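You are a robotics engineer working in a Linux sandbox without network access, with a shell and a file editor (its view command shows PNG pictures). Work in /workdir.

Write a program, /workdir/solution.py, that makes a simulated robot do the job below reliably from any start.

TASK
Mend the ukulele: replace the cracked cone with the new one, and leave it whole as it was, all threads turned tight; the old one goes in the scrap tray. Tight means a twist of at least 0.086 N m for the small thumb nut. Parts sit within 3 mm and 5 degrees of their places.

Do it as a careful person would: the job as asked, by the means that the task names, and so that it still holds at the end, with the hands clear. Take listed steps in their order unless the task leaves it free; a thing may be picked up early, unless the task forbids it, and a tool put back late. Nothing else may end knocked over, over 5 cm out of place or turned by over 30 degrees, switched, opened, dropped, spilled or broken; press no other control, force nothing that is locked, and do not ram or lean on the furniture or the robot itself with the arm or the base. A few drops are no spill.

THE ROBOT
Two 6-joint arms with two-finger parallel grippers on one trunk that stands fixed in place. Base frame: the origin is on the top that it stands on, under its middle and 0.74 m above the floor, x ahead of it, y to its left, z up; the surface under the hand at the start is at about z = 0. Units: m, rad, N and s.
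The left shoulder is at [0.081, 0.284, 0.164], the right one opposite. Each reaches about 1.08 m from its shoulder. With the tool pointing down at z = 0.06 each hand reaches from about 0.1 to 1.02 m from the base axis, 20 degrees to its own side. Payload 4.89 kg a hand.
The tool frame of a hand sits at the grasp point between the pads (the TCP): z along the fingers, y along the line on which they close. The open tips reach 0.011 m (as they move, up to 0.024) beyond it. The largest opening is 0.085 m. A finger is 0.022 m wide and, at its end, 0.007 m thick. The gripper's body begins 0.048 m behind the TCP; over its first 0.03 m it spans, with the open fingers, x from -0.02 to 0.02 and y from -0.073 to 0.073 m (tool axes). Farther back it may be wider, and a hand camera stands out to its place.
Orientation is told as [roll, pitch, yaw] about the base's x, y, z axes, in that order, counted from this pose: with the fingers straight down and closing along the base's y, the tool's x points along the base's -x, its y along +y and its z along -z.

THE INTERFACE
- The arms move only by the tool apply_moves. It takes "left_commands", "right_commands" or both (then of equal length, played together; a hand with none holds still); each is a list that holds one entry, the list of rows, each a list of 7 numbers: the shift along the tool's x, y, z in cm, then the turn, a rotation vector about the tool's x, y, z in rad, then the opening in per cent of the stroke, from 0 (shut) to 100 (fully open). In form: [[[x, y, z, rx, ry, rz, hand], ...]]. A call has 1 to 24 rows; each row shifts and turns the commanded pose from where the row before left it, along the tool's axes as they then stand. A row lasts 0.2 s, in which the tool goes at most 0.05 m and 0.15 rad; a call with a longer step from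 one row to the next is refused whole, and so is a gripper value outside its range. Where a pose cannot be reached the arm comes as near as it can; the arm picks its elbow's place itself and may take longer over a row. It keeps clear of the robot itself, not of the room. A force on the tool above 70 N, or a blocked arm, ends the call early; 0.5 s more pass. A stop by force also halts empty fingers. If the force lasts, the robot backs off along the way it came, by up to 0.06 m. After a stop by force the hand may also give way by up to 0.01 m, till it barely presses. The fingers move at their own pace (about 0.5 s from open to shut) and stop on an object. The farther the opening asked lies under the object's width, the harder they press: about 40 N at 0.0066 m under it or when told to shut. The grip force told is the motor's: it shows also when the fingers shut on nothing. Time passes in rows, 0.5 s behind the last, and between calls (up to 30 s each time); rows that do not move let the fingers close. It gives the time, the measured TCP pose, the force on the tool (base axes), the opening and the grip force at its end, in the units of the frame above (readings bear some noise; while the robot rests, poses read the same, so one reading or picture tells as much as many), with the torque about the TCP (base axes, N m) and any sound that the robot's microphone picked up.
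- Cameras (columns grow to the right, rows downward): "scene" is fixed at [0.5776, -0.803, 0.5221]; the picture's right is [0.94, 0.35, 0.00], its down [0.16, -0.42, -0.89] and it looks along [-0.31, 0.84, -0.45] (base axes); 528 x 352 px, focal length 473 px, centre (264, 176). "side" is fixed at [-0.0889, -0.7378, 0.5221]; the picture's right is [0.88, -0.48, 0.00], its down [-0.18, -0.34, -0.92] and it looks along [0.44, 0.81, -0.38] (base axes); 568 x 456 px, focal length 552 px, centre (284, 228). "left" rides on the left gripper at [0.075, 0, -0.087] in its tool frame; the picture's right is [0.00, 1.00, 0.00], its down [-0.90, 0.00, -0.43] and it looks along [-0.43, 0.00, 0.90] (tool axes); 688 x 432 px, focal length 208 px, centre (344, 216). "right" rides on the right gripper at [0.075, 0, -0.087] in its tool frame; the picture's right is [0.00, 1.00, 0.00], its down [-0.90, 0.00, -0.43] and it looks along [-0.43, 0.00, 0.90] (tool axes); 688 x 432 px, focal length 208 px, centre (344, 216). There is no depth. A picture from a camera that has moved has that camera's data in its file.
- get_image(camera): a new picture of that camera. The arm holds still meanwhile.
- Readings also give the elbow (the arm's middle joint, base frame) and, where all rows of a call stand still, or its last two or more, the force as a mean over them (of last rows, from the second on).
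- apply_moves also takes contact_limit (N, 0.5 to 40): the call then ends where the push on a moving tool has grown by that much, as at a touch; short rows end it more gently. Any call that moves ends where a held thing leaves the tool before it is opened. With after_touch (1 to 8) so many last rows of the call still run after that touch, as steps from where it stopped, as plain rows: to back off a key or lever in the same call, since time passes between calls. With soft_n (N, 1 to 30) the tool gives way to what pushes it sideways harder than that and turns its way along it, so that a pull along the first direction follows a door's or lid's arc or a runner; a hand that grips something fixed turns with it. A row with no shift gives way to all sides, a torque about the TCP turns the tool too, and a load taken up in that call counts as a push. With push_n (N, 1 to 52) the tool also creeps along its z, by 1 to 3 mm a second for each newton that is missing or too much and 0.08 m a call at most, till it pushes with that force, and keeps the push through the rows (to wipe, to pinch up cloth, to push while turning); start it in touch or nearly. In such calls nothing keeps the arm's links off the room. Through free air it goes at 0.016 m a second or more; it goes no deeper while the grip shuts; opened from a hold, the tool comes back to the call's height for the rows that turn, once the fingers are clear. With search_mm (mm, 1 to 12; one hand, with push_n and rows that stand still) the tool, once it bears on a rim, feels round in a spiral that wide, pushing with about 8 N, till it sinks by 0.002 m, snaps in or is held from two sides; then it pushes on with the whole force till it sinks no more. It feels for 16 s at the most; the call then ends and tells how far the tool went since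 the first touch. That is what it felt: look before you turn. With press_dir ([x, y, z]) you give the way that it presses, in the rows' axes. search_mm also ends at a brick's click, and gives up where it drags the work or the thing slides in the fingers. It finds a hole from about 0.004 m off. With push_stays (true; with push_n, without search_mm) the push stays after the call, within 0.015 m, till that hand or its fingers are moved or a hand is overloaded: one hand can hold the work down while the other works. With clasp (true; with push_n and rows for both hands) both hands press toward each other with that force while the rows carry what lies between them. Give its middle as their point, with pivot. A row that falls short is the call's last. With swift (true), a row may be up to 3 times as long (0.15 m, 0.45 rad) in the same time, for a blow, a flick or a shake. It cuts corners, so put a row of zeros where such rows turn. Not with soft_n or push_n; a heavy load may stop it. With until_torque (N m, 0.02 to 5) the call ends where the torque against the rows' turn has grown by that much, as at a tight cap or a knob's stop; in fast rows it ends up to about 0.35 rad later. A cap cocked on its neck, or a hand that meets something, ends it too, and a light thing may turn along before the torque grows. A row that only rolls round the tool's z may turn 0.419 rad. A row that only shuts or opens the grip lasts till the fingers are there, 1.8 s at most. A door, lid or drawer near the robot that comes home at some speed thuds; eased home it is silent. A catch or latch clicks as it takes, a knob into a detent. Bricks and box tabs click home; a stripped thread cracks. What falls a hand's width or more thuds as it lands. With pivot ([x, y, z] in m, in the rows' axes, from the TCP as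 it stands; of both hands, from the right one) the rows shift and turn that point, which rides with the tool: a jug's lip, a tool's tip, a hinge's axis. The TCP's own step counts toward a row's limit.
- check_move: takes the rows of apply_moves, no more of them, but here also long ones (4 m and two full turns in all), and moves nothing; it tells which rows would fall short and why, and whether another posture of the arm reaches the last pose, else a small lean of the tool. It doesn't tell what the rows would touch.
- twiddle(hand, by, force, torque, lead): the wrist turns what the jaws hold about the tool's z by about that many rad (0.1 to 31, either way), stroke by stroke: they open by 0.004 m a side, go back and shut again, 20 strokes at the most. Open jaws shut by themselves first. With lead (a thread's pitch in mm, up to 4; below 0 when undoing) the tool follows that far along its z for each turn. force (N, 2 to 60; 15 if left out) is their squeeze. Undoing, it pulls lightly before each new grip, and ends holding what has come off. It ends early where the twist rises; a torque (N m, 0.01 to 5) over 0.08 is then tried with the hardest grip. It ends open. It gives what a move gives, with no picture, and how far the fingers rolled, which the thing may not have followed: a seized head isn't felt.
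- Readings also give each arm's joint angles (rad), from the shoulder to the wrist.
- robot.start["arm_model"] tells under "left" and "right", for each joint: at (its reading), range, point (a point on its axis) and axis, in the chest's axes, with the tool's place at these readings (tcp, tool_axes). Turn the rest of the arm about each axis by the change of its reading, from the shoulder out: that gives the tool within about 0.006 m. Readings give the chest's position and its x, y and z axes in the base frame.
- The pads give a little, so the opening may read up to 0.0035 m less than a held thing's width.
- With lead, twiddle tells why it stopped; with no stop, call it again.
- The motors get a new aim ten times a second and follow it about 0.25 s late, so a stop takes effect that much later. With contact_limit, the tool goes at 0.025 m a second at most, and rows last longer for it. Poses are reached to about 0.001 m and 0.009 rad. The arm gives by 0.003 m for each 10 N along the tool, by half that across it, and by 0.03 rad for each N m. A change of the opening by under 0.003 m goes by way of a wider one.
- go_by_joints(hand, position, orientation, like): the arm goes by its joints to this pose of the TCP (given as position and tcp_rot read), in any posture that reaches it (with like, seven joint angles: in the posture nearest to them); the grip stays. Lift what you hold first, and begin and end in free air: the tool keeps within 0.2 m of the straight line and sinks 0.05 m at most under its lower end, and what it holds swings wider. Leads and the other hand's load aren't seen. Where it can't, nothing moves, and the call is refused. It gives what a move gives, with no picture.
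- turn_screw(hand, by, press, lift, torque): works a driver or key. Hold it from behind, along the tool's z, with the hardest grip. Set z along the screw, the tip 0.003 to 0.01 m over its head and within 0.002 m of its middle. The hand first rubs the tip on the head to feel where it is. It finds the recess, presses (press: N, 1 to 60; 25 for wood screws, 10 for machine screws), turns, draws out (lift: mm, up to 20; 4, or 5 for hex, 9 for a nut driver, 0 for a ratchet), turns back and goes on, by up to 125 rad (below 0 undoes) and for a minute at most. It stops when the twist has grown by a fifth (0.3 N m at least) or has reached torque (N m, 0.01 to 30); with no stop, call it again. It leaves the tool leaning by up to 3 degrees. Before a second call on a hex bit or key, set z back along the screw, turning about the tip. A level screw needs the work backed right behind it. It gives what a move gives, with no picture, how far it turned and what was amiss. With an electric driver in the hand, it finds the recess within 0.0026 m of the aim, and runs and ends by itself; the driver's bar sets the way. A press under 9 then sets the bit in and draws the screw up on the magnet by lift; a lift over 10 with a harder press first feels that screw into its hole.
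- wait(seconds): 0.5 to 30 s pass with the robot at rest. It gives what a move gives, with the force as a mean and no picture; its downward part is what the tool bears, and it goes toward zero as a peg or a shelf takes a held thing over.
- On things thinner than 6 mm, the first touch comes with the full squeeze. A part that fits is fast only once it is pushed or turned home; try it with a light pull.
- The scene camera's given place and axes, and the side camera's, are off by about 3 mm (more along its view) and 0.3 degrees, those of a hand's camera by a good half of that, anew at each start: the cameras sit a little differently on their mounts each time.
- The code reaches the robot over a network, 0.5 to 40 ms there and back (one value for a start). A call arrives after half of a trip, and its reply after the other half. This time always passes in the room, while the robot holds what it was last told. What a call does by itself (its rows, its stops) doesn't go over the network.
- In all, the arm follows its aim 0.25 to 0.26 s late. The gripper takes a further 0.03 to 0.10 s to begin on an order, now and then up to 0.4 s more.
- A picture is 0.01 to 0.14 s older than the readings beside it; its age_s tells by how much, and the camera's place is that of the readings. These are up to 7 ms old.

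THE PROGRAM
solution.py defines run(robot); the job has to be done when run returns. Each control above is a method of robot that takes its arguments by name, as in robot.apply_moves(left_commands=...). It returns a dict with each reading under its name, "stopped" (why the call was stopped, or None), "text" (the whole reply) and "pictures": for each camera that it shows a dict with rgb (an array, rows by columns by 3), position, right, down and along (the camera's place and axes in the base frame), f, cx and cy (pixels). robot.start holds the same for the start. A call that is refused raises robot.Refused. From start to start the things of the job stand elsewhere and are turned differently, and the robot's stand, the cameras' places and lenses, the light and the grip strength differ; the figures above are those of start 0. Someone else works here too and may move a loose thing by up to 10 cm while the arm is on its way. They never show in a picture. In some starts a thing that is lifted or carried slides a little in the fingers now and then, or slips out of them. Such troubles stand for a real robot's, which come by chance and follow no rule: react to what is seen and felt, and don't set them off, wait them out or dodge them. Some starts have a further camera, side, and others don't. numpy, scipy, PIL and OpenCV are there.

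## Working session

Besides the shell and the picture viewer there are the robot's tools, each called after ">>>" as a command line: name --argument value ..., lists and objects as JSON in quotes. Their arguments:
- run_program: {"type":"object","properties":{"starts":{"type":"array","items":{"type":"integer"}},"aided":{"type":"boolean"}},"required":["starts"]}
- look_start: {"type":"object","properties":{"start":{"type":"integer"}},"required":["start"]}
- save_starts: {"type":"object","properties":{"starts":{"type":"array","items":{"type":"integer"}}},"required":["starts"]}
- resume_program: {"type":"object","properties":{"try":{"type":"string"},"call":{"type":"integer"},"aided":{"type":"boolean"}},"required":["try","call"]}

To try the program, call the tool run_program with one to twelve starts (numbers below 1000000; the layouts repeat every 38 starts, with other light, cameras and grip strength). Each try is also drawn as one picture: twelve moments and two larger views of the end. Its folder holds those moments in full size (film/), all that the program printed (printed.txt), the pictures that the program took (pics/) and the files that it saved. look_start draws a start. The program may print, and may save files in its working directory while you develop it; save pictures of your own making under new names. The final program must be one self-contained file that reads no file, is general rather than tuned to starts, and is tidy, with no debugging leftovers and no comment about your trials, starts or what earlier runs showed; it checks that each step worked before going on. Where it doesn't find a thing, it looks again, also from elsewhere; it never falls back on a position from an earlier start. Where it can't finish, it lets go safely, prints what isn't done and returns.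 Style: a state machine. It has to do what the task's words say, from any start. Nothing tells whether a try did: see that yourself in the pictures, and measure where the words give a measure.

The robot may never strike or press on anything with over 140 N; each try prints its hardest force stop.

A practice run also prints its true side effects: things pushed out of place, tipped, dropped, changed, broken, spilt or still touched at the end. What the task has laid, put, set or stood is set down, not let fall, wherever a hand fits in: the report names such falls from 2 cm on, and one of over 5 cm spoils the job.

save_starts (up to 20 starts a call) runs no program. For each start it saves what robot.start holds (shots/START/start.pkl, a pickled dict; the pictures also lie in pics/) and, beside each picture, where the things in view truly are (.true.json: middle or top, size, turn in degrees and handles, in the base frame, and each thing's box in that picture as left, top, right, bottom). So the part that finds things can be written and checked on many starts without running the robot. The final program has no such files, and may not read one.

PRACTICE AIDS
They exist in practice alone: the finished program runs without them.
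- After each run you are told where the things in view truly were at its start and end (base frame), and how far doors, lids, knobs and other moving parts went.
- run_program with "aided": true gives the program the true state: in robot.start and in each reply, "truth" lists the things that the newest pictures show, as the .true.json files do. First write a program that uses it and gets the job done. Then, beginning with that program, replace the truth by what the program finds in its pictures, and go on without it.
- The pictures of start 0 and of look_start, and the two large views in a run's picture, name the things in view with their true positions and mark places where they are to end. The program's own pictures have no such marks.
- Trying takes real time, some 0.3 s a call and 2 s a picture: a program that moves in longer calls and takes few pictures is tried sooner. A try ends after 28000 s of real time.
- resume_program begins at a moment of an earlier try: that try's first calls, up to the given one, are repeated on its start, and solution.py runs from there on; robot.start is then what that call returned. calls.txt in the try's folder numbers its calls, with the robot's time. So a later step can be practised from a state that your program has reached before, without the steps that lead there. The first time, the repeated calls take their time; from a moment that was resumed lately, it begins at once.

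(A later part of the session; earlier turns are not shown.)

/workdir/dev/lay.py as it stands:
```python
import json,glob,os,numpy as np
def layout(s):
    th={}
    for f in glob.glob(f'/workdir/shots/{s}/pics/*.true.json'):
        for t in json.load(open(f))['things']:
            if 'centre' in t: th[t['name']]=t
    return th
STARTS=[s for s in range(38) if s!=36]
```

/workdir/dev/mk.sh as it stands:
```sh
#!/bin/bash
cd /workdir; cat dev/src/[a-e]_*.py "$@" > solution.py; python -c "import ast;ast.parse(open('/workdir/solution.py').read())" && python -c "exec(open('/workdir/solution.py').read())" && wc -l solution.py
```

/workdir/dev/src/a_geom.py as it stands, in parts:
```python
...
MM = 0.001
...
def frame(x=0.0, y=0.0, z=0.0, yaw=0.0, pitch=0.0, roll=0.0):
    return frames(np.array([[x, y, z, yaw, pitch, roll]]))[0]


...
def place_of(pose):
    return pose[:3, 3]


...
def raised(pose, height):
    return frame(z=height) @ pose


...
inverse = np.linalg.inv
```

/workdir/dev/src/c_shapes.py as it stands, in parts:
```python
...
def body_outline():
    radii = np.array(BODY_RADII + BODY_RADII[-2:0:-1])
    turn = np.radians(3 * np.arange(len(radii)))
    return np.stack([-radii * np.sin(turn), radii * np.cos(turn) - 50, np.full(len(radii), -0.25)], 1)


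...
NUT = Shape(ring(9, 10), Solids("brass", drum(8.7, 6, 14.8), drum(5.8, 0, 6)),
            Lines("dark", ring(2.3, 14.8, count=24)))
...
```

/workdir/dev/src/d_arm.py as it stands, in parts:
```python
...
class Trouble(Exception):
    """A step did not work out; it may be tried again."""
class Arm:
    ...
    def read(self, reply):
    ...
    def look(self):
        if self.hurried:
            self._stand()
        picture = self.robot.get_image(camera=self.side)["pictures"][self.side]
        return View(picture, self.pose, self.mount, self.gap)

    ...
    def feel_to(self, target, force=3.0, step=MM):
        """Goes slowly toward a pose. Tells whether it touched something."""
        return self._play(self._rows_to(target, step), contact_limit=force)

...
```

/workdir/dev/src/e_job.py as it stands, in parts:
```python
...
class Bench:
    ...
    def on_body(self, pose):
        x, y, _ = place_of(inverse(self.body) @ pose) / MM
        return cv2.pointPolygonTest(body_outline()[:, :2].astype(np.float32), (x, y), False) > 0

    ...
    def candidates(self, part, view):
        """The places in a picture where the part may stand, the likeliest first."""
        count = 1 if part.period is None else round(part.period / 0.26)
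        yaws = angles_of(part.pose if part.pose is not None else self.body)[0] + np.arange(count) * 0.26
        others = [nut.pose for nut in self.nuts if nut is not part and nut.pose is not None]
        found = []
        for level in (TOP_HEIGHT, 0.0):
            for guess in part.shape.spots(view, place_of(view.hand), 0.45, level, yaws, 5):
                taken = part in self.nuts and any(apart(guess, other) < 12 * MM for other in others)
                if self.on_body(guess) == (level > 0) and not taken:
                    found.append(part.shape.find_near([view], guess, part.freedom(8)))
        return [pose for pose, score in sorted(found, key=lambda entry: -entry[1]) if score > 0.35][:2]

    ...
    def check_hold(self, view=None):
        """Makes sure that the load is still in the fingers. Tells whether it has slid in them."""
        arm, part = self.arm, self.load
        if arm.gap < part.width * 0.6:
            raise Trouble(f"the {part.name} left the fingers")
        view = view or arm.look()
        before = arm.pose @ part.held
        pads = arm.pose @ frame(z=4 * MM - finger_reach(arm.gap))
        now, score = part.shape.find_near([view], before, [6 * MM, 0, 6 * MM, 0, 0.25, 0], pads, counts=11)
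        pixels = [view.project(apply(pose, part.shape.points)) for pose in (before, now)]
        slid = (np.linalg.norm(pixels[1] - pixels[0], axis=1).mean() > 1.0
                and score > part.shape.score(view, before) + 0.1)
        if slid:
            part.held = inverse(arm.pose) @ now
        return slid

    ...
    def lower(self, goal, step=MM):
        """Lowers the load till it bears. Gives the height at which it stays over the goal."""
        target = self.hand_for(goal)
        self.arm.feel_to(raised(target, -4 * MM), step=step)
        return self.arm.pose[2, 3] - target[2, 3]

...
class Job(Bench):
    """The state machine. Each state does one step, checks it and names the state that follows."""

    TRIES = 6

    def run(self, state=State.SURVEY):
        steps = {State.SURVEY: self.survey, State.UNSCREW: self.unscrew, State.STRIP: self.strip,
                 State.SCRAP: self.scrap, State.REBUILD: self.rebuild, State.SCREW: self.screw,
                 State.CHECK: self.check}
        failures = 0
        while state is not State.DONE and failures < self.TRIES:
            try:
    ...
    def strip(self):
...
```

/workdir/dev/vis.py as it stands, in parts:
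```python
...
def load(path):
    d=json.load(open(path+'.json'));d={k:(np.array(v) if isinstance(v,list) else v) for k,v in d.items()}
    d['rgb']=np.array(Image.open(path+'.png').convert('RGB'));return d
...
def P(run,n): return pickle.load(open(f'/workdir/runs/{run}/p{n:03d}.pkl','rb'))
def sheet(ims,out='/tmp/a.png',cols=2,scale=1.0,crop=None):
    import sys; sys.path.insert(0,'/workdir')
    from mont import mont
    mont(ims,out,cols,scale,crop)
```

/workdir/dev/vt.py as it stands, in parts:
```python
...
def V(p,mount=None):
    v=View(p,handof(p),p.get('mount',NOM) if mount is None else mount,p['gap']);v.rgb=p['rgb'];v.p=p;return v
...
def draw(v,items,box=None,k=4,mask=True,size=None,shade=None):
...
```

```bash
cd /workdir; ls runs/010_start3 | grep -v pkl; cat dev/vis.py | head -40; cat > /tmp/t1.py <<'E'
exec(open('/workdir/dev/vt.py').read())
ims=[]
for run,ns in (('010_start3',(13,17,21,22)),('010_start24',(13,14,17,18))):
  for n in ns:
    p=P(run,n);v=V(p)
    print(n,p['load'] and p['load'][0],p['gap'])
    box=[304,200,384,280]
    ims.append(draw(v,[(NUT,v.hand@frame(z=-0.0283 if n>14 else -0.0348))],box=[304,180,384,300],size=260,mask=False))
sheet(ims,cols=4)
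E
python /tmp/t1.py; nproc
```

```text
calls.txt
film
film.png
log.txt
pics
printed.txt
solution.py
import json, numpy as np, cv2
from PIL import Image
def load(path):
    d=json.load(open(path+'.json'));d={k:(np.array(v) if isinstance(v,list) else v) for k,v in d.items()}
    d['rgb']=np.array(Image.open(path+'.png').convert('RGB'));return d
def proj(c,P):
    d=np.asarray(P)-c['position'];z=d@c['along']
    return np.stack([c['cx']+c['f']*(d@c['right'])/z,c['cy']+c['f']*(d@c['down'])/z],-1)
def rect(c,ctr,z,half,res,grid=0.01,off=0.5):
    hx,hy=half if hasattr(half,'__len__') else (half,half)
    xs=np.arange(-hx,hx+1e-9,res);ys=np.arange(-hy,hy+1e-9,res)
    X,Y=np.meshgrid(xs,ys,indexing='ij')
    uv=(proj(c,np.stack([X+ctr[0],Y+ctr[1],X*0+z],-1))-off).astype(np.float32)
    im=cv2.remap(c['rgb'],uv[...,0],uv[...,1],cv2.INTER_CUBIC)
    if grid:
        for i in np.arange(-int(hx/grid),int(hx/grid)+1):
            r=int(round((i*grid+hx)/res))
            cv2.putText(im,str(int(round(i*grid*1000))),(0,r+4),0,0.35,(255,0,0))
            for j in np.arange(-int(hy/grid),int(hy/grid)+1):
                q=int(round((j*grid+hy)/res));cv2.drawMarker(im,(q,r),(255,0,0) if i*j==0 else (0,255,0),cv2.MARKER_CROSS,5)
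                if i==0: cv2.putText(im,str(int(round(j*grid*1000))),(q-10,10),0,0.35,(255,0,0))
    return im
def save(im,p='/tmp/a.png'): Image.fromarray(im).save(p)
import pickle
def P(run,n): return pickle.load(open(f'/workdir/runs/{run}/p{n:03d}.pkl','rb'))
def sheet(ims,out='/tmp/a.png',cols=2,scale=1.0,crop=None):
    import sys; sys.path.insert(0,'/workdir')
    from mont import mont
    mont(ims,out,cols,scale,crop)
13 tail nut 0.0182
17 far nut 0.0178
21 near nut 0.0178
22 near nut 0.0178
13 tail nut 0.018
14 tail nut 0.018
17 far nut 0.0181
18 far nut 0.0181
2
```

View /tmp/a.png

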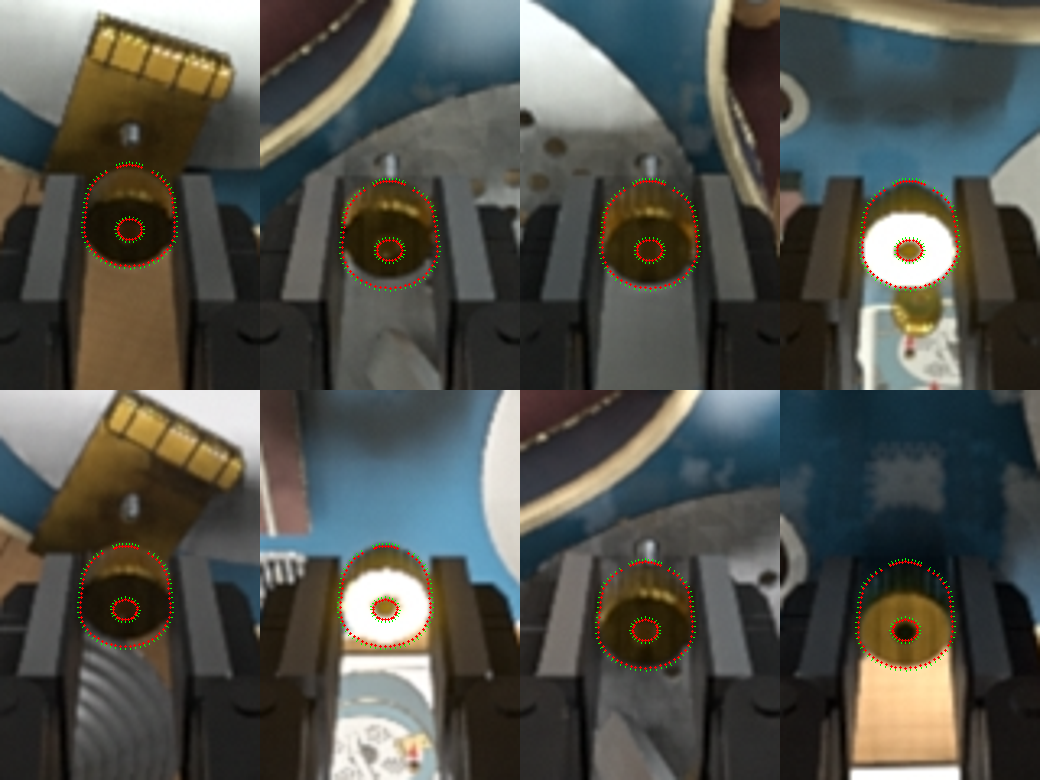

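```bash
cd /workdir; cp -r dev/src dev/src_v1; python - <<'E'
import re
p='dev/src/e_job.py';s=open(p).read()
s=s.replace('''        view = view or arm.look()
        before = arm.pose @ part.held
''','''        view = view or arm.look()
        if part in self.nuts:
            return False
        before = arm.pose @ part.held
''')
s=s.replace('''        self.arm.feel_to(raised(target, -4 * MM), step=step)
''','''        if not self.arm.feel_to(raised(target, -8 * MM), step=step):
            raise Trouble(f"the {self.load.name} finds no hold")
''')
s=s.replace('''                if self.on_body(guess) == (level > 0) and not taken:
''','''                x, y, _ = place_of(inverse(self.body) @ guess) / MM
                inside = cv2.pointPolygonTest(body_outline()[:, :2].astype(np.float32), (x, y), True)
                if (inside > 0 if level > 0 else inside < -80 and y > 0) and not taken:
''')
s=s.replace("score > 0.35][:2]","score > 0.55][:2]")
s=s.replace("TRIES = 6","TRIES = 3")
open(p,'w').write(s)
E
dev/mk.sh dev/hook.py
```

```text
1232 solution.py
```

>>> run_program --starts '[0,1,2,4,5,6,7,8,9,10]' --aided true

```text
start 0: the program ran to its end; ended at 1669 s after 695 calls; force stops 0; side effects: none; picture: runs/011_start0/film.png
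truly, at the start (base frame, m): new cone middle [0.253, 0.242, 0.014], turned 71.0 degrees; biscuit bridge middle [0.307, -0.02, 0.077], turned -90.0 degrees; cover plate middle [0.307, -0.02, 0.086], turned -90.0 degrees; tailpiece middle [0.307, 0.064, 0.081], turned -90.0 degrees; small thumb nut middle [0.307, 0.064, 0.086], turned -90.0 degrees; small thumb nut middle [0.373, -0.072, 0.083], turned -90.0 degrees; small thumb nut middle [0.241, -0.072, 0.083], turned -90.0 degrees; cracked cone middle [0.307, -0.02, 0.059], turned -90.0 degrees; scrap tray top [0.551, 0.222, 0.004], turned -78.0 degrees; leaflet middle [0.583, -0.13, 0.133], turned -84.0 degrees; scrap tray middle [0.551, 0.222, 0.018], turned -78.0 degrees; resonator ukulele middle [0.307, -0.218, 0.047], turned -90.0 degrees
truly, at the end (base frame, m): new cone middle [0.305, -0.018, 0.059], turned 74.0 degrees; biscuit bridge middle [0.305, -0.017, 0.077], turned -90.0 degrees; cover plate middle [0.305, -0.016, 0.086], turned -89.0 degrees; tailpiece middle [0.305, 0.067, 0.081], turned -89.0 degrees; small thumb nut middle [0.304, 0.067, 0.085], turned -124.0 degrees; small thumb nut middle [0.371, -0.068, 0.082], turned 67.0 degrees; small thumb nut middle [0.239, -0.069, 0.082], turned -112.0 degrees; cracked cone middle [0.55, 0.223, 0.018], turned -90.0 degrees; scrap tray top [0.551, 0.222, 0.004], turned -78.0 degrees; resonator ukulele middle [0.307, -0.215, 0.047], turned -89.0 degrees
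While trying to fit and tighten the thumb nuts: the left arm cannot get there.
While trying to fit and tighten the thumb nuts: the left arm cannot get there.
While trying to fit and tighten the thumb nuts: the left arm cannot get there.
While trying to fit and tighten the thumb nuts: the left arm cannot get there.
The ukulele is mended.

start 1: the program ran to its end; ended at 1620 s after 676 calls; force stops 0; side effects: none; picture: runs/011_start1/film.png
truly, at the start (base frame, m): new cone middle [0.243, 0.375, 0.014], turned -12.0 degrees; biscuit bridge middle [0.357, 0.03, 0.077], turned -90.0 degrees; cover plate middle [0.357, 0.03, 0.086], turned -90.0 degrees; tailpiece middle [0.357, 0.114, 0.081], turned -90.0 degrees; small thumb nut middle [0.357, 0.114, 0.086], turned -90.0 degrees; small thumb nut middle [0.423, -0.022, 0.083], turned -90.0 degrees; small thumb nut middle [0.291, -0.022, 0.083], turned -90.0 degrees; cracked cone middle [0.357, 0.03, 0.059], turned -90.0 degrees; scrap tray top [0.48, 0.298, 0.004], turned -112.0 degrees; leaflet middle [0.654, -0.073, 0.133], turned -94.0 degrees; resonator ukulele middle [0.357, -0.168, 0.047], turned -90.0 degrees; scrap tray middle [0.48, 0.298, 0.018], turned -112.0 degrees
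truly, at the end (base frame, m): new cone middle [0.355, 0.033, 0.059], turned -12.0 degrees; biscuit bridge middle [0.355, 0.032, 0.077], turned -90.0 degrees; cover plate middle [0.356, 0.033, 0.086], turned -90.0 degrees; tailpiece middle [0.355, 0.117, 0.081], turned -90.0 degrees; small thumb nut middle [0.355, 0.117, 0.085], turned -112.0 degrees; small thumb nut middle [0.422, -0.018, 0.082], turned -118.0 degrees; small thumb nut middle [0.29, -0.019, 0.082], turned -115.0 degrees; cracked cone middle [0.48, 0.3, 0.018], turned -90.0 degrees; scrap tray top [0.48, 0.298, 0.004], turned -112.0 degrees; resonator ukulele middle [0.356, -0.165, 0.047], turned -90.0 degrees; scrap tray middle [0.48, 0.298, 0.018], turned -112.0 degrees
While trying to fit and tighten the thumb nuts: the left arm cannot get there.
While trying to fit and tighten the thumb nuts: the left arm cannot get there.
While trying to fit and tighten the thumb nuts: the left arm cannot get there.
While trying to fit and tighten the thumb nuts: the left arm cannot get there.
While trying to fit and tighten the thumb nuts: the tail nut does not get tight.
Not done: fit and tighten the thumb nuts; check the ukulele.

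start 2: the program ran to its end; ended at 928 s after 368 calls; force stops 0; side effects: none; picture: runs/011_start2/film.png
truly, at the start (base frame, m): new cone middle [0.071, 0.178, 0.014], turned -166.0 degrees; biscuit bridge middle [0.307, -0.02, 0.077], turned -90.0 degrees; cover plate middle [0.307, -0.02, 0.086], turned -90.0 degrees; tailpiece middle [0.307, 0.064, 0.081], turned -90.0 degrees; small thumb nut middle [0.307, 0.064, 0.086], turned -90.0 degrees; small thumb nut middle [0.373, -0.072, 0.083], turned -90.0 degrees; small thumb nut middle [0.241, -0.072, 0.083], turned -90.0 degrees; cracked cone middle [0.307, -0.02, 0.059], turned -90.0 degrees; scrap tray top [0.377, 0.242, 0.004], turned -96.0 degrees; leaflet middle [0.587, -0.106, 0.133], turned -96.0 degrees; scrap tray middle [0.377, 0.242, 0.018], turned -96.0 degrees; resonator ukulele middle [0.307, -0.218, 0.047], turned -90.0 degrees
truly, at the end (base frame, m): new cone middle [0.306, -0.018, 0.059], turned -166.0 degrees; biscuit bridge middle [0.248, -0.169, 0.084], turned -90.0 degrees; cover plate middle [0.606, 0.272, 0.013], turned -90.0 degrees; tailpiece middle [0.364, -0.167, 0.079], turned -90.0 degrees; small thumb nut middle [0.305, -0.132, 0.081], turned -91.0 degrees; small thumb nut middle [0.354, -0.128, 0.081], turned -93.0 degrees; small thumb nut middle [0.258, -0.127, 0.081], turned -87.0 degrees; cracked cone middle [0.377, 0.245, 0.018], turned -89.0 degrees; scrap tray top [0.377, 0.242, 0.004], turned -96.0 degrees; resonator ukulele middle [0.307, -0.216, 0.047], turned -90.0 degrees; leaflet middle [0.587, -0.106, 0.133], turned -96.0 degrees
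While trying to fit the new cone, the biscuit bridge, the cover plate and the tailpiece: the new cone does not sit in its place.
While trying to fit the new cone, the biscuit bridge, the cover plate and the tailpiece: the fingers missed the new cone.
While trying to fit the new cone, the biscuit bridge, the cover plate and the tailpiece: the fingers missed the new cone.
Not done: fit the new cone, the biscuit bridge, the cover plate and the tailpiece; fit and tighten the thumb nuts; check the ukulele.

start 4: the program ran to its end; ended at 1704 s after 737 calls; force stops 1, the hardest at 70 N; side effects: none; picture: runs/011_start4/film.png
truly, at the start (base frame, m): new cone middle [0.161, 0.24, 0.014], turned -104.0 degrees; biscuit bridge middle [0.357, -0.02, 0.077], turned -90.0 degrees; cover plate middle [0.357, -0.02, 0.086], turned -90.0 degrees; tailpiece middle [0.357, 0.064, 0.081], turned -90.0 degrees; small thumb nut middle [0.357, 0.064, 0.086], turned -90.0 degrees; small thumb nut middle [0.423, -0.072, 0.083], turned -90.0 degrees; small thumb nut middle [0.291, -0.072, 0.083], turned -90.0 degrees; cracked cone middle [0.357, -0.02, 0.059], turned -90.0 degrees; scrap tray top [0.562, 0.248, 0.004], turned -71.0 degrees; scrap tray middle [0.562, 0.248, 0.018], turned -71.0 degrees; leaflet middle [0.637, -0.137, 0.133], turned -89.0 degrees; resonator ukulele middle [0.357, -0.218, 0.047], turned -90.0 degrees
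truly, at the end (base frame, m): new cone middle [0.352, -0.019, 0.059], turned -103.0 degrees; biscuit bridge middle [0.353, -0.019, 0.077], turned -89.0 degrees; cover plate middle [0.353, -0.018, 0.086], turned -89.0 degrees; tailpiece middle [0.352, 0.066, 0.081], turned -89.0 degrees; small thumb nut middle [0.352, 0.066, 0.085], turned 62.0 degrees; small thumb nut middle [0.42, -0.069, 0.082], turned 60.0 degrees; small thumb nut middle [0.288, -0.071, 0.082], turned -114.0 degrees; cracked cone middle [0.562, 0.246, 0.018], turned -90.0 degrees; scrap tray top [0.562, 0.248, 0.004], turned -71.0 degrees; resonator ukulele middle [0.357, -0.216, 0.047], turned -89.0 degrees
While trying to fit the new cone, the biscuit bridge, the cover plate and the tailpiece: the arm was stopped on its way.
While trying to fit and tighten the thumb nuts: the left arm cannot get there.
While trying to fit and tighten the thumb nuts: the left arm cannot get there.
While trying to fit and tighten the thumb nuts: the left arm cannot get there.
While trying to fit and tighten the thumb nuts: the left arm cannot get there.
The ukulele is mended.

start 5: the program ran to its end; ended at 1620 s after 656 calls; force stops 0; side effects: none; picture: runs/011_start5/film.png
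truly, at the start (base frame, m): new cone middle [0.192, 0.232, 0.014], turned -93.0 degrees; biscuit bridge middle [0.357, -0.02, 0.077], turned -90.0 degrees; cover plate middle [0.357, -0.02, 0.086], turned -90.0 degrees; tailpiece middle [0.357, 0.064, 0.081], turned -90.0 degrees; small thumb nut middle [0.357, 0.064, 0.086], turned -90.0 degrees; small thumb nut middle [0.423, -0.072, 0.083], turned -90.0 degrees; small thumb nut middle [0.291, -0.072, 0.083], turned -90.0 degrees; cracked cone middle [0.357, -0.02, 0.059], turned -90.0 degrees; scrap tray top [0.532, 0.266, 0.004], turned -105.0 degrees; leaflet middle [0.627, -0.137, 0.133], turned -93.0 degrees; scrap tray middle [0.532, 0.266, 0.018], turned -105.0 degrees; resonator ukulele middle [0.357, -0.218, 0.047], turned -90.0 degrees
truly, at the end (base frame, m): new cone middle [0.353, -0.017, 0.059], turned -92.0 degrees; biscuit bridge middle [0.353, -0.017, 0.077], turned -89.0 degrees; cover plate middle [0.354, -0.018, 0.086], turned -89.0 degrees; tailpiece middle [0.351, 0.067, 0.081], turned -90.0 degrees; small thumb nut middle [0.351, 0.067, 0.085], turned -98.0 degrees; small thumb nut middle [0.421, -0.068, 0.082], turned -114.0 degrees; small thumb nut middle [0.288, -0.071, 0.082], turned -110.0 degrees; cracked cone middle [0.532, 0.269, 0.018], turned -90.0 degrees; scrap tray top [0.532, 0.266, 0.004], turned -105.0 degrees; resonator ukulele middle [0.358, -0.215, 0.047], turned -89.0 degrees
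While trying to take off the tailpiece, the cover plate and the biscuit bridge: the tailpiece has been moved.
While trying to fit and tighten the thumb nuts: the left arm cannot get there.
While trying to fit and tighten the thumb nuts: the left arm cannot get there.
While trying to fit and tighten the thumb nuts: the left arm cannot get there.
While trying to fit and tighten the thumb nuts: the left arm cannot get there.
While trying to fit and tighten the thumb nuts: the tail nut does not get tight.
Not done: fit and tighten the thumb nuts; check the ukulele.

start 6: the program ran to its end; ended at 807 s after 276 calls; force stops 0; side effects: none; picture: runs/011_start6/film.png
truly, at the start (base frame, m): new cone middle [0.211, 0.258, 0.014], turned 99.0 degrees; biscuit bridge middle [0.307, -0.02, 0.077], turned -90.0 degrees; cover plate middle [0.307, -0.02, 0.086], turned -90.0 degrees; tailpiece middle [0.307, 0.064, 0.081], turned -90.0 degrees; small thumb nut middle [0.307, 0.064, 0.086], turned -90.0 degrees; small thumb nut middle [0.373, -0.072, 0.083], turned -90.0 degrees; small thumb nut middle [0.241, -0.072, 0.083], turned -90.0 degrees; cracked cone middle [0.307, -0.02, 0.059], turned -90.0 degrees; scrap tray top [0.549, 0.214, 0.004], turned -105.0 degrees; leaflet middle [0.605, -0.195, 0.133], turned -92.0 degrees; scrap tray middle [0.549, 0.214, 0.018], turned -105.0 degrees; resonator ukulele middle [0.307, -0.218, 0.047], turned -90.0 degrees
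truly, at the end (base frame, m): new cone middle [0.211, 0.258, 0.014], turned 99.0 degrees; biscuit bridge middle [0.289, -0.077, 0.071], turned -38.0 degrees; cover plate middle [0.371, 0.387, 0.013], turned -90.0 degrees; tailpiece middle [0.364, -0.167, 0.079], turned -89.0 degrees; small thumb nut middle [0.306, -0.132, 0.081], turned -86.0 degrees; small thumb nut middle [0.354, -0.126, 0.081], turned -94.0 degrees; small thumb nut middle [0.259, -0.128, 0.081], turned -86.0 degrees; cracked cone middle [0.305, -0.017, 0.059], turned -90.0 degrees; scrap tray top [0.549, 0.214, 0.004], turned -105.0 degrees; resonator ukulele middle [0.306, -0.215, 0.047], turned -90.0 degrees; leaflet middle [0.605, -0.195, 0.133], turned -92.0 degrees
While trying to take off the tailpiece, the cover plate and the biscuit bridge: the part left the fingers.
While trying to take off the tailpiece, the cover plate and the biscuit bridge: the biscuit bridge was not found.
While trying to take off the tailpiece, the cover plate and the biscuit bridge: the biscuit bridge was not found.
Not done: take off the tailpiece, the cover plate and the biscuit bridge; put the cracked cone in the scrap tray; fit the new cone, the biscuit bridge, the cover plate and the tailpiece; fit and tighten the thumb nuts; check the ukulele.

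start 7: the program ran to its end; ended at 1709 s after 701 calls; force stops 0; side effects: none; picture: runs/011_start7/film.png
truly, at the start (base frame, m): new cone middle [0.224, 0.293, 0.014], turned 1.0 degrees; biscuit bridge middle [0.357, 0.03, 0.077], turned -90.0 degrees; cover plate middle [0.357, 0.03, 0.086], turned -90.0 degrees; tailpiece middle [0.357, 0.114, 0.081], turned -90.0 degrees; small thumb nut middle [0.357, 0.114, 0.086], turned -90.0 degrees; small thumb nut middle [0.423, -0.022, 0.083], turned -90.0 degrees; small thumb nut middle [0.291, -0.022, 0.083], turned -90.0 degrees; cracked cone middle [0.357, 0.03, 0.059], turned -90.0 degrees; scrap tray top [0.512, 0.31, 0.004], turned -111.0 degrees; leaflet middle [0.63, -0.091, 0.133], turned -94.0 degrees; scrap tray middle [0.512, 0.31, 0.018], turned -111.0 degrees; resonator ukulele middle [0.357, -0.168, 0.047], turned -90.0 degrees
truly, at the end (base frame, m): new cone middle [0.353, 0.033, 0.059], turned 1.0 degrees; biscuit bridge middle [0.352, 0.034, 0.077], turned -89.0 degrees; cover plate middle [0.354, 0.032, 0.086], turned -89.0 degrees; tailpiece middle [0.352, 0.116, 0.081], turned -90.0 degrees; small thumb nut middle [0.352, 0.117, 0.085], turned -73.0 degrees; small thumb nut middle [0.421, -0.018, 0.082], turned 74.0 degrees; small thumb nut middle [0.288, -0.02, 0.082], turned -112.0 degrees; cracked cone middle [0.512, 0.312, 0.018], turned -89.0 degrees; scrap tray top [0.512, 0.31, 0.004], turned -111.0 degrees; resonator ukulele middle [0.357, -0.165, 0.047], turned -89.0 degrees
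While trying to put the cracked cone in the scrap tray: the cracked cone has been moved.
While trying to fit the new cone, the biscuit bridge, the cover plate and the tailpiece: something is in the way of the new cone.
While trying to fit and tighten the thumb nuts: the left arm cannot get there.
While trying to fit and tighten the thumb nuts: the left arm cannot get there.
While trying to fit and tighten the thumb nuts: the left arm cannot get there.
While trying to fit and tighten the thumb nuts: the left arm cannot get there.
The ukulele is mended.

start 8: the program ran to its end; ended at 1147 s after 549 calls; force stops 0; side effects: none; picture: runs/011_start8/film.png
truly, at the start (base frame, m): new cone middle [0.192, 0.223, 0.014], turned -102.0 degrees; biscuit bridge middle [0.307, -0.02, 0.077], turned -90.0 degrees; cover plate middle [0.307, -0.02, 0.086], turned -90.0 degrees; tailpiece middle [0.307, 0.064, 0.081], turned -90.0 degrees; small thumb nut middle [0.307, 0.064, 0.086], turned -90.0 degrees; small thumb nut middle [0.373, -0.072, 0.083], turned -90.0 degrees; small thumb nut middle [0.241, -0.072, 0.083], turned -90.0 degrees; cracked cone middle [0.307, -0.02, 0.059], turned -90.0 degrees; scrap tray top [0.474, 0.27, 0.004], turned -121.0 degrees; leaflet middle [0.623, -0.171, 0.133], turned -91.0 degrees; scrap tray middle [0.474, 0.27, 0.018], turned -121.0 degrees; resonator ukulele middle [0.307, -0.218, 0.047], turned -90.0 degrees
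truly, at the end (base frame, m): new cone middle [0.306, -0.018, 0.059], turned -103.0 degrees; biscuit bridge middle [0.305, -0.018, 0.077], turned -90.0 degrees; cover plate middle [0.305, -0.018, 0.086], turned -89.0 degrees; tailpiece middle [0.3, 0.066, 0.09], turned 95.0 degrees; small thumb nut middle [0.306, -0.133, 0.081], turned -91.0 degrees; small thumb nut middle [0.354, -0.119, 0.081], turned -87.0 degrees; small thumb nut middle [0.259, -0.128, 0.081], turned -88.0 degrees; cracked cone middle [0.475, 0.269, 0.018], turned -89.0 degrees; scrap tray top [0.474, 0.27, 0.004], turned -121.0 degrees; resonator ukulele middle [0.306, -0.216, 0.047], turned -90.0 degrees
While trying to fit the new cone, the biscuit bridge, the cover plate and the tailpiece: the part left the fingers.
While trying to fit the new cone, the biscuit bridge, the cover plate and the tailpiece: the tailpiece was not found.
While trying to fit the new cone, the biscuit bridge, the cover plate and the tailpiece: the tailpiece does not go into its place.
Not done: fit the new cone, the biscuit bridge, the cover plate and the tailpiece; fit and tighten the thumb nuts; check the ukulele.

start 9: the program ran to its end; ended at 1604 s after 664 calls; force stops 0; side effects: none; picture: runs/011_start9/film.png
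truly, at the start (base frame, m): new cone middle [0.121, 0.208, 0.014], turned -147.0 degrees; biscuit bridge middle [0.307, -0.02, 0.077], turned -90.0 degrees; cover plate middle [0.307, -0.02, 0.086], turned -90.0 degrees; tailpiece middle [0.307, 0.064, 0.081], turned -90.0 degrees; small thumb nut middle [0.307, 0.064, 0.086], turned -90.0 degrees; small thumb nut middle [0.373, -0.072, 0.083], turned -90.0 degrees; small thumb nut middle [0.241, -0.072, 0.083], turned -90.0 degrees; cracked cone middle [0.307, -0.02, 0.059], turned -90.0 degrees; scrap tray top [0.406, 0.253, 0.004], turned -114.0 degrees; leaflet middle [0.609, -0.158, 0.133], turned -85.0 degrees; scrap tray middle [0.406, 0.253, 0.018], turned -114.0 degrees; resonator ukulele middle [0.307, -0.218, 0.047], turned -90.0 degrees
truly, at the end (base frame, m): new cone middle [0.304, -0.018, 0.059], turned -142.0 degrees; biscuit bridge middle [0.304, -0.017, 0.077], turned -89.0 degrees; cover plate middle [0.303, -0.018, 0.086], turned -89.0 degrees; tailpiece middle [0.302, 0.067, 0.081], turned -89.0 degrees; small thumb nut middle [0.302, 0.067, 0.085], turned -122.0 degrees; small thumb nut middle [0.371, -0.068, 0.082], turned -105.0 degrees; small thumb nut middle [0.238, -0.07, 0.082], turned -127.0 degrees; cracked cone middle [0.407, 0.253, 0.018], turned -90.0 degrees; scrap tray top [0.406, 0.253, 0.004], turned -114.0 degrees; resonator ukulele middle [0.307, -0.215, 0.047], turned -89.0 degrees
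While trying to take off the tailpiece, the cover plate and the biscuit bridge: the cover plate left the fingers.
While trying to fit the new cone, the biscuit bridge, the cover plate and the tailpiece: the part left the fingers.
While trying to fit and tighten the thumb nuts: the left arm cannot get there.
While trying to fit and tighten the thumb nuts: the left arm cannot get there.
The ukulele is mended.

start 10: the program ran to its end; ended at 1645 s after 668 calls; force stops 0; side effects: none; picture: runs/011_start10/film.png
truly, at the start (base frame, m): new cone middle [0.249, 0.337, 0.014], turned -128.0 degrees; biscuit bridge middle [0.357, 0.03, 0.077], turned -90.0 degrees; cover plate middle [0.357, 0.03, 0.086], turned -90.0 degrees; tailpiece middle [0.357, 0.114, 0.081], turned -90.0 degrees; small thumb nut middle [0.357, 0.114, 0.086], turned -90.0 degrees; small thumb nut middle [0.423, -0.022, 0.083], turned -90.0 degrees; small thumb nut middle [0.291, -0.022, 0.083], turned -90.0 degrees; cracked cone middle [0.357, 0.03, 0.059], turned -90.0 degrees; scrap tray top [0.495, 0.285, 0.004], turned -91.0 degrees; leaflet middle [0.618, -0.104, 0.133], turned -94.0 degrees; resonator ukulele middle [0.357, -0.168, 0.047], turned -90.0 degrees; scrap tray middle [0.495, 0.285, 0.018], turned -91.0 degrees
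truly, at the end (base frame, m): new cone middle [0.354, 0.033, 0.059], turned -128.0 degrees; biscuit bridge middle [0.354, 0.032, 0.077], turned -90.0 degrees; cover plate middle [0.353, 0.033, 0.086], turned -89.0 degrees; tailpiece middle [0.354, 0.116, 0.081], turned -89.0 degrees; small thumb nut middle [0.353, 0.117, 0.085], turned 66.0 degrees; small thumb nut middle [0.421, -0.018, 0.082], turned -112.0 degrees; small thumb nut middle [0.289, -0.02, 0.082], turned -114.0 degrees; cracked cone middle [0.494, 0.284, 0.018], turned -89.0 degrees; scrap tray top [0.495, 0.285, 0.004], turned -91.0 degrees; resonator ukulele middle [0.357, -0.165, 0.047], turned -89.0 degrees
While trying to fit and tighten the thumb nuts: the left arm cannot get there.
While trying to fit and tighten the thumb nuts: the left arm cannot get there.
While trying to fit and tighten the thumb nuts: the left arm cannot get there.
While trying to fit and tighten the thumb nuts: the left arm cannot get there.
While trying to fit and tighten the thumb nuts: the left arm cannot get there.
While trying to fit and tighten the thumb nuts: the left arm cannot get there.
The ukulele is mended.
```

```bash
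cd /workdir; cat > dev/slides.py <<'E'
"""lists moments at which the true pose of the load jumps against the believed one"""
import re,sys,glob
for d in sorted(glob.glob(f'/workdir/runs/{sys.argv[1]}*'),key=lambda d:int(d.split('start')[1])):
    last=None;print(d[14:]);name=''
    for l in open(d+'/log.txt'):
        m=re.search(r'> pick (.*)',l)
        if m: name=m.group(1);last=None
        if '===== unscrew' in l: name='nut';last=None
        if 'check_hold' in l and '-> True' in l: print('     ',l.strip()[:100])
        if 'TROUBLE' in l and 'cannot get' not in l: print('     ',re.sub(' +',' ',l.strip())[:100])
        m=re.search(r'~ <(\S+) (\S+) (\S+)\|(\S+) (\S+) (\S+)> TRUE\((\S+) (\S+) f(\S+) y(\S+) t(\S+)\) gap(\S+)',l)
        if not m: continue
        v=list(map(float,m.groups()));e=[v[6]-v[0],v[7]-v[1],v[8]-v[2],v[10]]
        if last is None: last=[0,0,0,0]
        if max(abs(a-b) for a,b in zip(e,last))>2.6: print('  ',l.split(']')[0]+']',name,'dx %.0f dy %.0f dz %.0f tilt %.0f'%tuple(e),'z%.0f gap%.1f'%(v[2],v[11]))
        last=e
E
python dev/slides.py 011
```

```text
011_start0
      [887 c344]  check_hold . -> True <-3.0 -0.0 -44.2|-0.0 -0.9 -0.1>
   [888 c345] new cone dx 0 dy 3 dz -2 tilt 2 z75 gap39.1
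   [891 c348] new cone dx -0 dy 4 dz -1 tilt 1 z72 gap38.7
   [894 c349] new cone dx -0 dy 5 dz -14 tilt 11 z65 gap38.7
   [909 c356] new cone dx -0 dy 6 dz -20 tilt 13 z60 gap38.7
      [910 c358]  check_hold . -> True <5.8 -0.0 -41.1|-0.0 -12.4 -0.1>
   [911 c359] new cone dx -0 dy -0 dz -3 tilt 1 z75 gap38.7
   [926 c370] new cone dx 0 dy -1 dz -1 tilt 0 z46 gap38.7
      [1039 c478]  check_hold . -> True <-14.4 0.2 -25.3|89.7 0.1 1.6>
011_start1
      [654 c152]   check_hold -> True <-13.8 -0.2 -25.3|90.2 -0.1 -4.6>
   [657 c153] tailpiece dx 0 dy -0 dz -1 tilt 5 z106 gap34.0
   [663 c158] tailpiece dx 0 dy 0 dz -1 tilt 0 z74 gap47.9
      [829 c305]   check_hold -> True <-1.3 0.1 -44.8|-0.0 -3.7 0.0>
   [831 c306] new cone dx -0 dy 3 dz -4 tilt 3 z76 gap39.1
      [831 c307]  check_hold . -> True <-2.7 0.1 -45.4|-0.0 -4.3 0.0>
      [840 c319]  check_hold . -> True <3.1 0.1 -42.6|-0.0 -5.3 0.0>
   [841 c320] new cone dx 0 dy -1 dz -4 tilt 2 z77 gap38.8
      [967 c433]  check_hold . -> True <-14.4 -0.2 -26.7|89.7 0.4 -7.3>
   [968 c434] tailpiece dx 1 dy -1 dz -1 tilt 7 z90 gap34.0
   [973 c437] tailpiece dx 1 dy 0 dz -1 tilt 0 z76 gap48.0
011_start2
      [902 c342] !! TROUBLE pick the fingers missed the new cone
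      [924 c365] !! TROUBLE pick the fingers missed the new cone
011_start4
      [844 c311]  check_hold . -> True <-1.9 0.2 -44.2|0.0 -1.8 0.2>
   [844 c312] new cone dx -0 dy 3 dz -2 tilt 2 z75 gap38.7
      [850 c320]  check_hold . -> True <-2.8 0.2 -44.5|0.0 -2.8 0.2>
   [857 c328] new cone dx -0 dy 4 dz 1 tilt 0 z73 gap38.7
   [866 c329] new cone dx 0 dy 6 dz -12 tilt 9 z65 gap38.7
      [867 c331]  check_hold . -> True <4.7 0.2 -41.5|0.0 -9.2 0.2>
   [868 c332] new cone dx 0 dy -1 dz -4 tilt 2 z76 gap38.7
      [917 c367] !! TROUBLE shut the arm was stopped on its way
      [1019 c474]   check_hold -> True <-13.8 0.0 -25.3|89.6 0.0 0.3>
011_start5
      [644 c134] !! TROUBLE pick the tailpiece has been moved
011_start6
   [733 c212] biscuit bridge dx 39 dy 83 dz -54 tilt 71 z96 gap0.0
      [733 c212] !! TROUBLE carry the part left the fingers
      [775 c247] !! TROUBLE find the biscuit bridge was not found
      [805 c274] !! TROUBLE find the biscuit bridge was not found
011_start7
      [694 c141]   check_hold -> True <-13.5 -0.1 -24.7|90.0 0.0 0.7>
      [787 c226] !! TROUBLE pick the cracked cone has been moved
      [879 c306]   check_hold -> True <-1.7 -0.1 -43.6|0.0 -4.2 -0.1>
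   [881 c307] new cone dx 0 dy 4 dz -4 tilt 3 z77 gap40.0
      [881 c307] !! TROUBLE carry something is in the way of the new cone
      [884 c312]   check_hold -> True <0.1 -0.1 -43.4|0.0 -0.3 -0.1>
   [885 c313] new cone dx -0 dy -0 dz -1 tilt 1 z77 gap40.0
      [1012 c433]  check_hold . -> True <-15.2 -0.5 -25.2|90.2 -0.1 -3.0>
   [1013 c434] tailpiece dx 0 dy 0 dz 1 tilt 3 z89 gap34.0
   [1043 c452] tailpiece dx -0 dy 1 dz 1 tilt 0 z74 gap48.5
011_start8
   [981 c428] tailpiece dx 17 dy -73 dz -34 tilt 27 z107 gap0.0
      [981 c428] !! TROUBLE carry the part left the fingers
      [1021 c461] !! TROUBLE find the tailpiece was not found
   [1049 c488] tailpiece dx -0 dy -10 dz 0 tilt 26 z106 gap34.3
      [1050 c490]   check_hold -> True <-16.5 -1.0 -21.9|90.6 0.1 9.3>
   [1055 c491] tailpiece dx 0 dy 11 dz -8 tilt 35 z108 gap34.3
      [1058 c495]  check_hold . -> True <-25.6 -1.0 -15.7|90.5 0.4 -13.3>
   [1059 c496] tailpiece dx 0 dy -2 dz -5 tilt 13 z91 gap34.3
      [1142 c545] !! TROUBLE seat the tailpiece does not go into its place
   [1144 c547] tailpiece dx -2 dy -1 dz -18 tilt 24 z91 gap48.0
011_start9
   [693 c181] cover plate dx -0 dy -0 dz -28 tilt 0 z100 gap0.0
      [693 c181] !! TROUBLE check_hold the cover plate left the fingers
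   [867 c330] new cone dx 0 dy -3 dz -27 tilt 16 z48 gap39.6
      [868 c332]   check_hold -> True <-6.7 0.1 -41.5|-0.0 16.6 0.4>
   [871 c333] new cone dx 0 dy -0 dz -4 tilt 2 z48 gap39.6
      [876 c337]   check_hold -> True <-7.2 0.1 -45.8|-0.0 14.1 0.4>
   [877 c338] new cone dx 1 dy -0 dz -0 tilt 2 z76 gap39.6
      [877 c339]  check_hold . -> True <-9.2 0.1 -45.1|-0.0 13.3 0.4>
   [878 c340] new cone dx 0 dy 3 dz -1 tilt 3 z75 gap39.6
      [888 c352]  check_hold . -> True <-6.2 0.1 -41.9|-0.0 14.5 0.4>
   [889 c353] new cone dx 0 dy 0 dz -4 tilt 2 z76 gap39.6
   [908 c364] new cone dx -0 dy 0 dz -1 tilt 0 z46 gap39.6
   [989 c438] cover plate dx 0 dy 0 dz -6 tilt 0 z103 gap16.1
      [990 c440]   check_hold -> True <0.1 -0.1 -47.5|0.1 0.0 -0.2>
   [991 c441] cover plate dx -0 dy -0 dz -0 tilt 1 z89 gap16.1
   [1023 c471] tailpiece dx 1 dy 1 dz -35 tilt 0 z108 gap0.1
      [1023 c471] !! TROUBLE carry the part left the fingers
011_start10
      [846 c311]   check_hold -> True <-0.8 -0.2 -43.8|0.0 -3.5 -0.1>
   [848 c312] new cone dx -1 dy 2 dz -5 tilt 3 z76 gap39.6
      [848 c313]  check_hold . -> True <-2.3 -0.2 -44.1|0.0 -2.3 -0.1>
   [851 c317] new cone dx 0 dy 4 dz -9 tilt 5 z76 gap39.6
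      [851 c318]  check_hold . -> True <-3.7 -0.2 -44.7|0.0 -1.3 -0.1>
   [862 c324] new cone dx -0 dy 4 dz 1 tilt 0 z44 gap39.2
```

```bash
cd /workdir; awk '/===== screw/{f=1} f' runs/011_start1/log.txt | grep -v '  ~ ' | cut -c1-175 | sed -n '1,200p' | grep -v 'see BODY' | grep -E 'twiddle|STOP|TROUBLE|lower|wriggle|=====|see NUT|sits' | cut -c1-170
```

```text
[977 c442] ===== screw
[983 c448]     see NUT <309.5 -77.3 73.0|-0.2 0.0 0.0> s0.88 TRUE(310 -77 f73 y1 t0)
[985 c451]    see NUT <309.2 -77.3 73.0|-0.2 0.0 0.0> s0.86 TRUE(310 -77 f73 y1 t0)
[992 c459]     see NUT <309.2 -77.0 73.0|-0.2 0.0 0.0> s0.67 TRUE(310 -77 f73 y1 t1)
[1007 c478]  lower <290.0 -20.7 79.0|0.1 0.0 0.0> -> 0.0004 <0.3 -0.1 -28.1|-0.0 -0.1 -0.2>
[1067 c479] twiddle 20 15 0.1300 -> . <289.7 -19.5 104.5|159.5 0.8 0.0> F[-1.0, 0.1, -0.3] gap27.6 rolled 19.199 T[0.01, 0.01, 0.0]
[1079 c484] ===== screw
[1163 c502]  STOP the twist at the wrist rose to the torque asked for
[1163 c502] twiddle 25 15 0.1300 -> . <289.4 -19.1 102.7|-131.6 0.4 0.2> F[-0.5, 0.7, 0.4] gap27.6 rolled 18.343 T[0.0, -0.03, 0.0]
[1172 c506] ===== screw
[1191 c513]  STOP the twist at the wrist rose to the torque asked for
[1191 c513] twiddle 25 15 0.1300 -> . <288.9 -19.4 105.1|-9.4 -0.2 0.1> F[-0.2, 0.5, 0.1] gap27.7 rolled 0.035 T[-0.01, 0.03, -0.02]
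[1195 c518]    see NUT <288.7 -19.1 75.0|0.0 0.0 0.0> s0.82 TRUE(289 -19 f75 y-25 t0)
[1195 c518] sits near nut -> True 
[1195 c518] ===== screw
[1198 c523]     see NUT <403.6 -75.2 73.0|-0.1 0.0 0.0> s0.87 TRUE(404 -75 f73 y-1 t0)
[1201 c526]    see NUT <403.0 -75.4 73.0|-0.1 0.0 0.0> s0.88 TRUE(404 -75 f73 y-1 t0)
[1205 c531]     see NUT <403.1 -75.6 73.0|-0.1 0.0 0.0> s0.72 TRUE(404 -76 f73 y-1 t1)
[1212 c539]  lower <421.3 -19.8 79.0|0.2 0.0 0.0> -> 0.0023 <-0.1 0.1 -28.0|0.0 0.2 0.2>
[1215 c542]  lower <421.5 -19.9 79.0|0.3 0.0 0.0> -> 0.0003 <-0.1 0.1 -28.0|0.0 0.2 0.2>
[1282 c543] twiddle 20 15 0.1300 -> . <421.4 -18.8 104.0|-66.8 -0.4 0.5> F[-0.3, 0.0, 0.1] gap27.7 rolled 20.001 T[0.02, 0.01, 0.01]
[1362 c561]  STOP the twist at the wrist rose to the torque asked for
[1362 c561] twiddle 25 15 0.1300 -> . <421.8 -18.9 103.0|-74.0 0.0 0.4> F[0.1, -0.1, 0.0] gap26.2 rolled 17.715 T[-0.03, 0.01, 0.0]
[1368 c567]    see NUT <421.9 -18.9 75.0|0.2 0.0 0.0> s0.91 TRUE(422 -19 f75 y-29 t0)
[1368 c567] sits far nut -> True 
[1368 c567] ===== screw
[1371 c571]     see NUT <355.7 -81.3 73.0|-0.1 0.0 0.0> s0.85 TRUE(356 -81 f73 y0 t0)
[1373 c574]    see NUT <355.8 -81.1 73.0|-0.1 0.0 0.0> s0.87 TRUE(356 -81 f73 y0 t0)
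[1382 c585]     see NUT <356.0 -81.3 73.0|-0.1 0.0 0.0> s0.73 TRUE(356 -81 f73 y0 t0)
[1399 c604]  lower <355.6 116.8 82.0|0.1 0.0 0.0> -> 0.0020 <0.1 0.1 -34.9|-0.0 0.0 0.0>
[1403 c607]  lower <355.9 116.9 82.0|0.0 0.0 0.0> -> 0.0001 <0.1 0.1 -34.9|-0.0 0.0 0.0>
[1461 c608] twiddle 20 15 0.1300 -> . <356.3 116.9 114.1|179.9 -0.2 -0.1> F[-0.1, 0.0, -0.2] gap27.8 rolled 18.85 T[-0.02, -0.02, 0.05]
[1473 c612] ===== screw
[1547 c628] twiddle 25 15 0.1300 -> . <355.3 117.0 112.8|179.6 -0.1 -0.4> F[-0.2, -0.4, 0.0] gap27.4 rolled 18.85 T[0.04, -0.04, 0.01]
[1560 c633] ===== screw
[1570 c639]  STOP the jaws are shut, and hold nothing
[1570 c639] twiddle 25 15 0.1300 -> . <355.3 117.4 116.9|0.1 -0.2 0.1> F[0.4, 0.6, 0.6] gap0.2 rolled 0.0 T[0.01, -0.03, -0.03]
[1582 c653]  STOP the jaws are shut, and hold nothing
[1582 c653] twiddle 25 15 0.1300 -> . <355.4 117.5 117.0|-0.1 -0.3 0.2> F[-0.1, 0.1, 0.0] gap0.0 rolled 0.0 T[-0.03, -0.02, 0.0]
[1605 c662]  STOP the grip shut on nothing
[1605 c662] twiddle 25 15 0.1300 -> . <355.6 116.7 116.9|32.6 0.1 0.2> F[0.5, -0.2, 0.2] gap0.0 rolled 0.471 T[-0.01, -0.02, 0.01]
[1616 c673]  STOP the jaws are shut, and hold nothing
[1616 c673] twiddle 25 15 0.1300 -> . <355.1 117.8 116.9|-0.1 0.3 -0.2> F[0.0, -0.7, -0.3] gap0.0 rolled 0.0 T[-0.01, 0.01, -0.02]
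```

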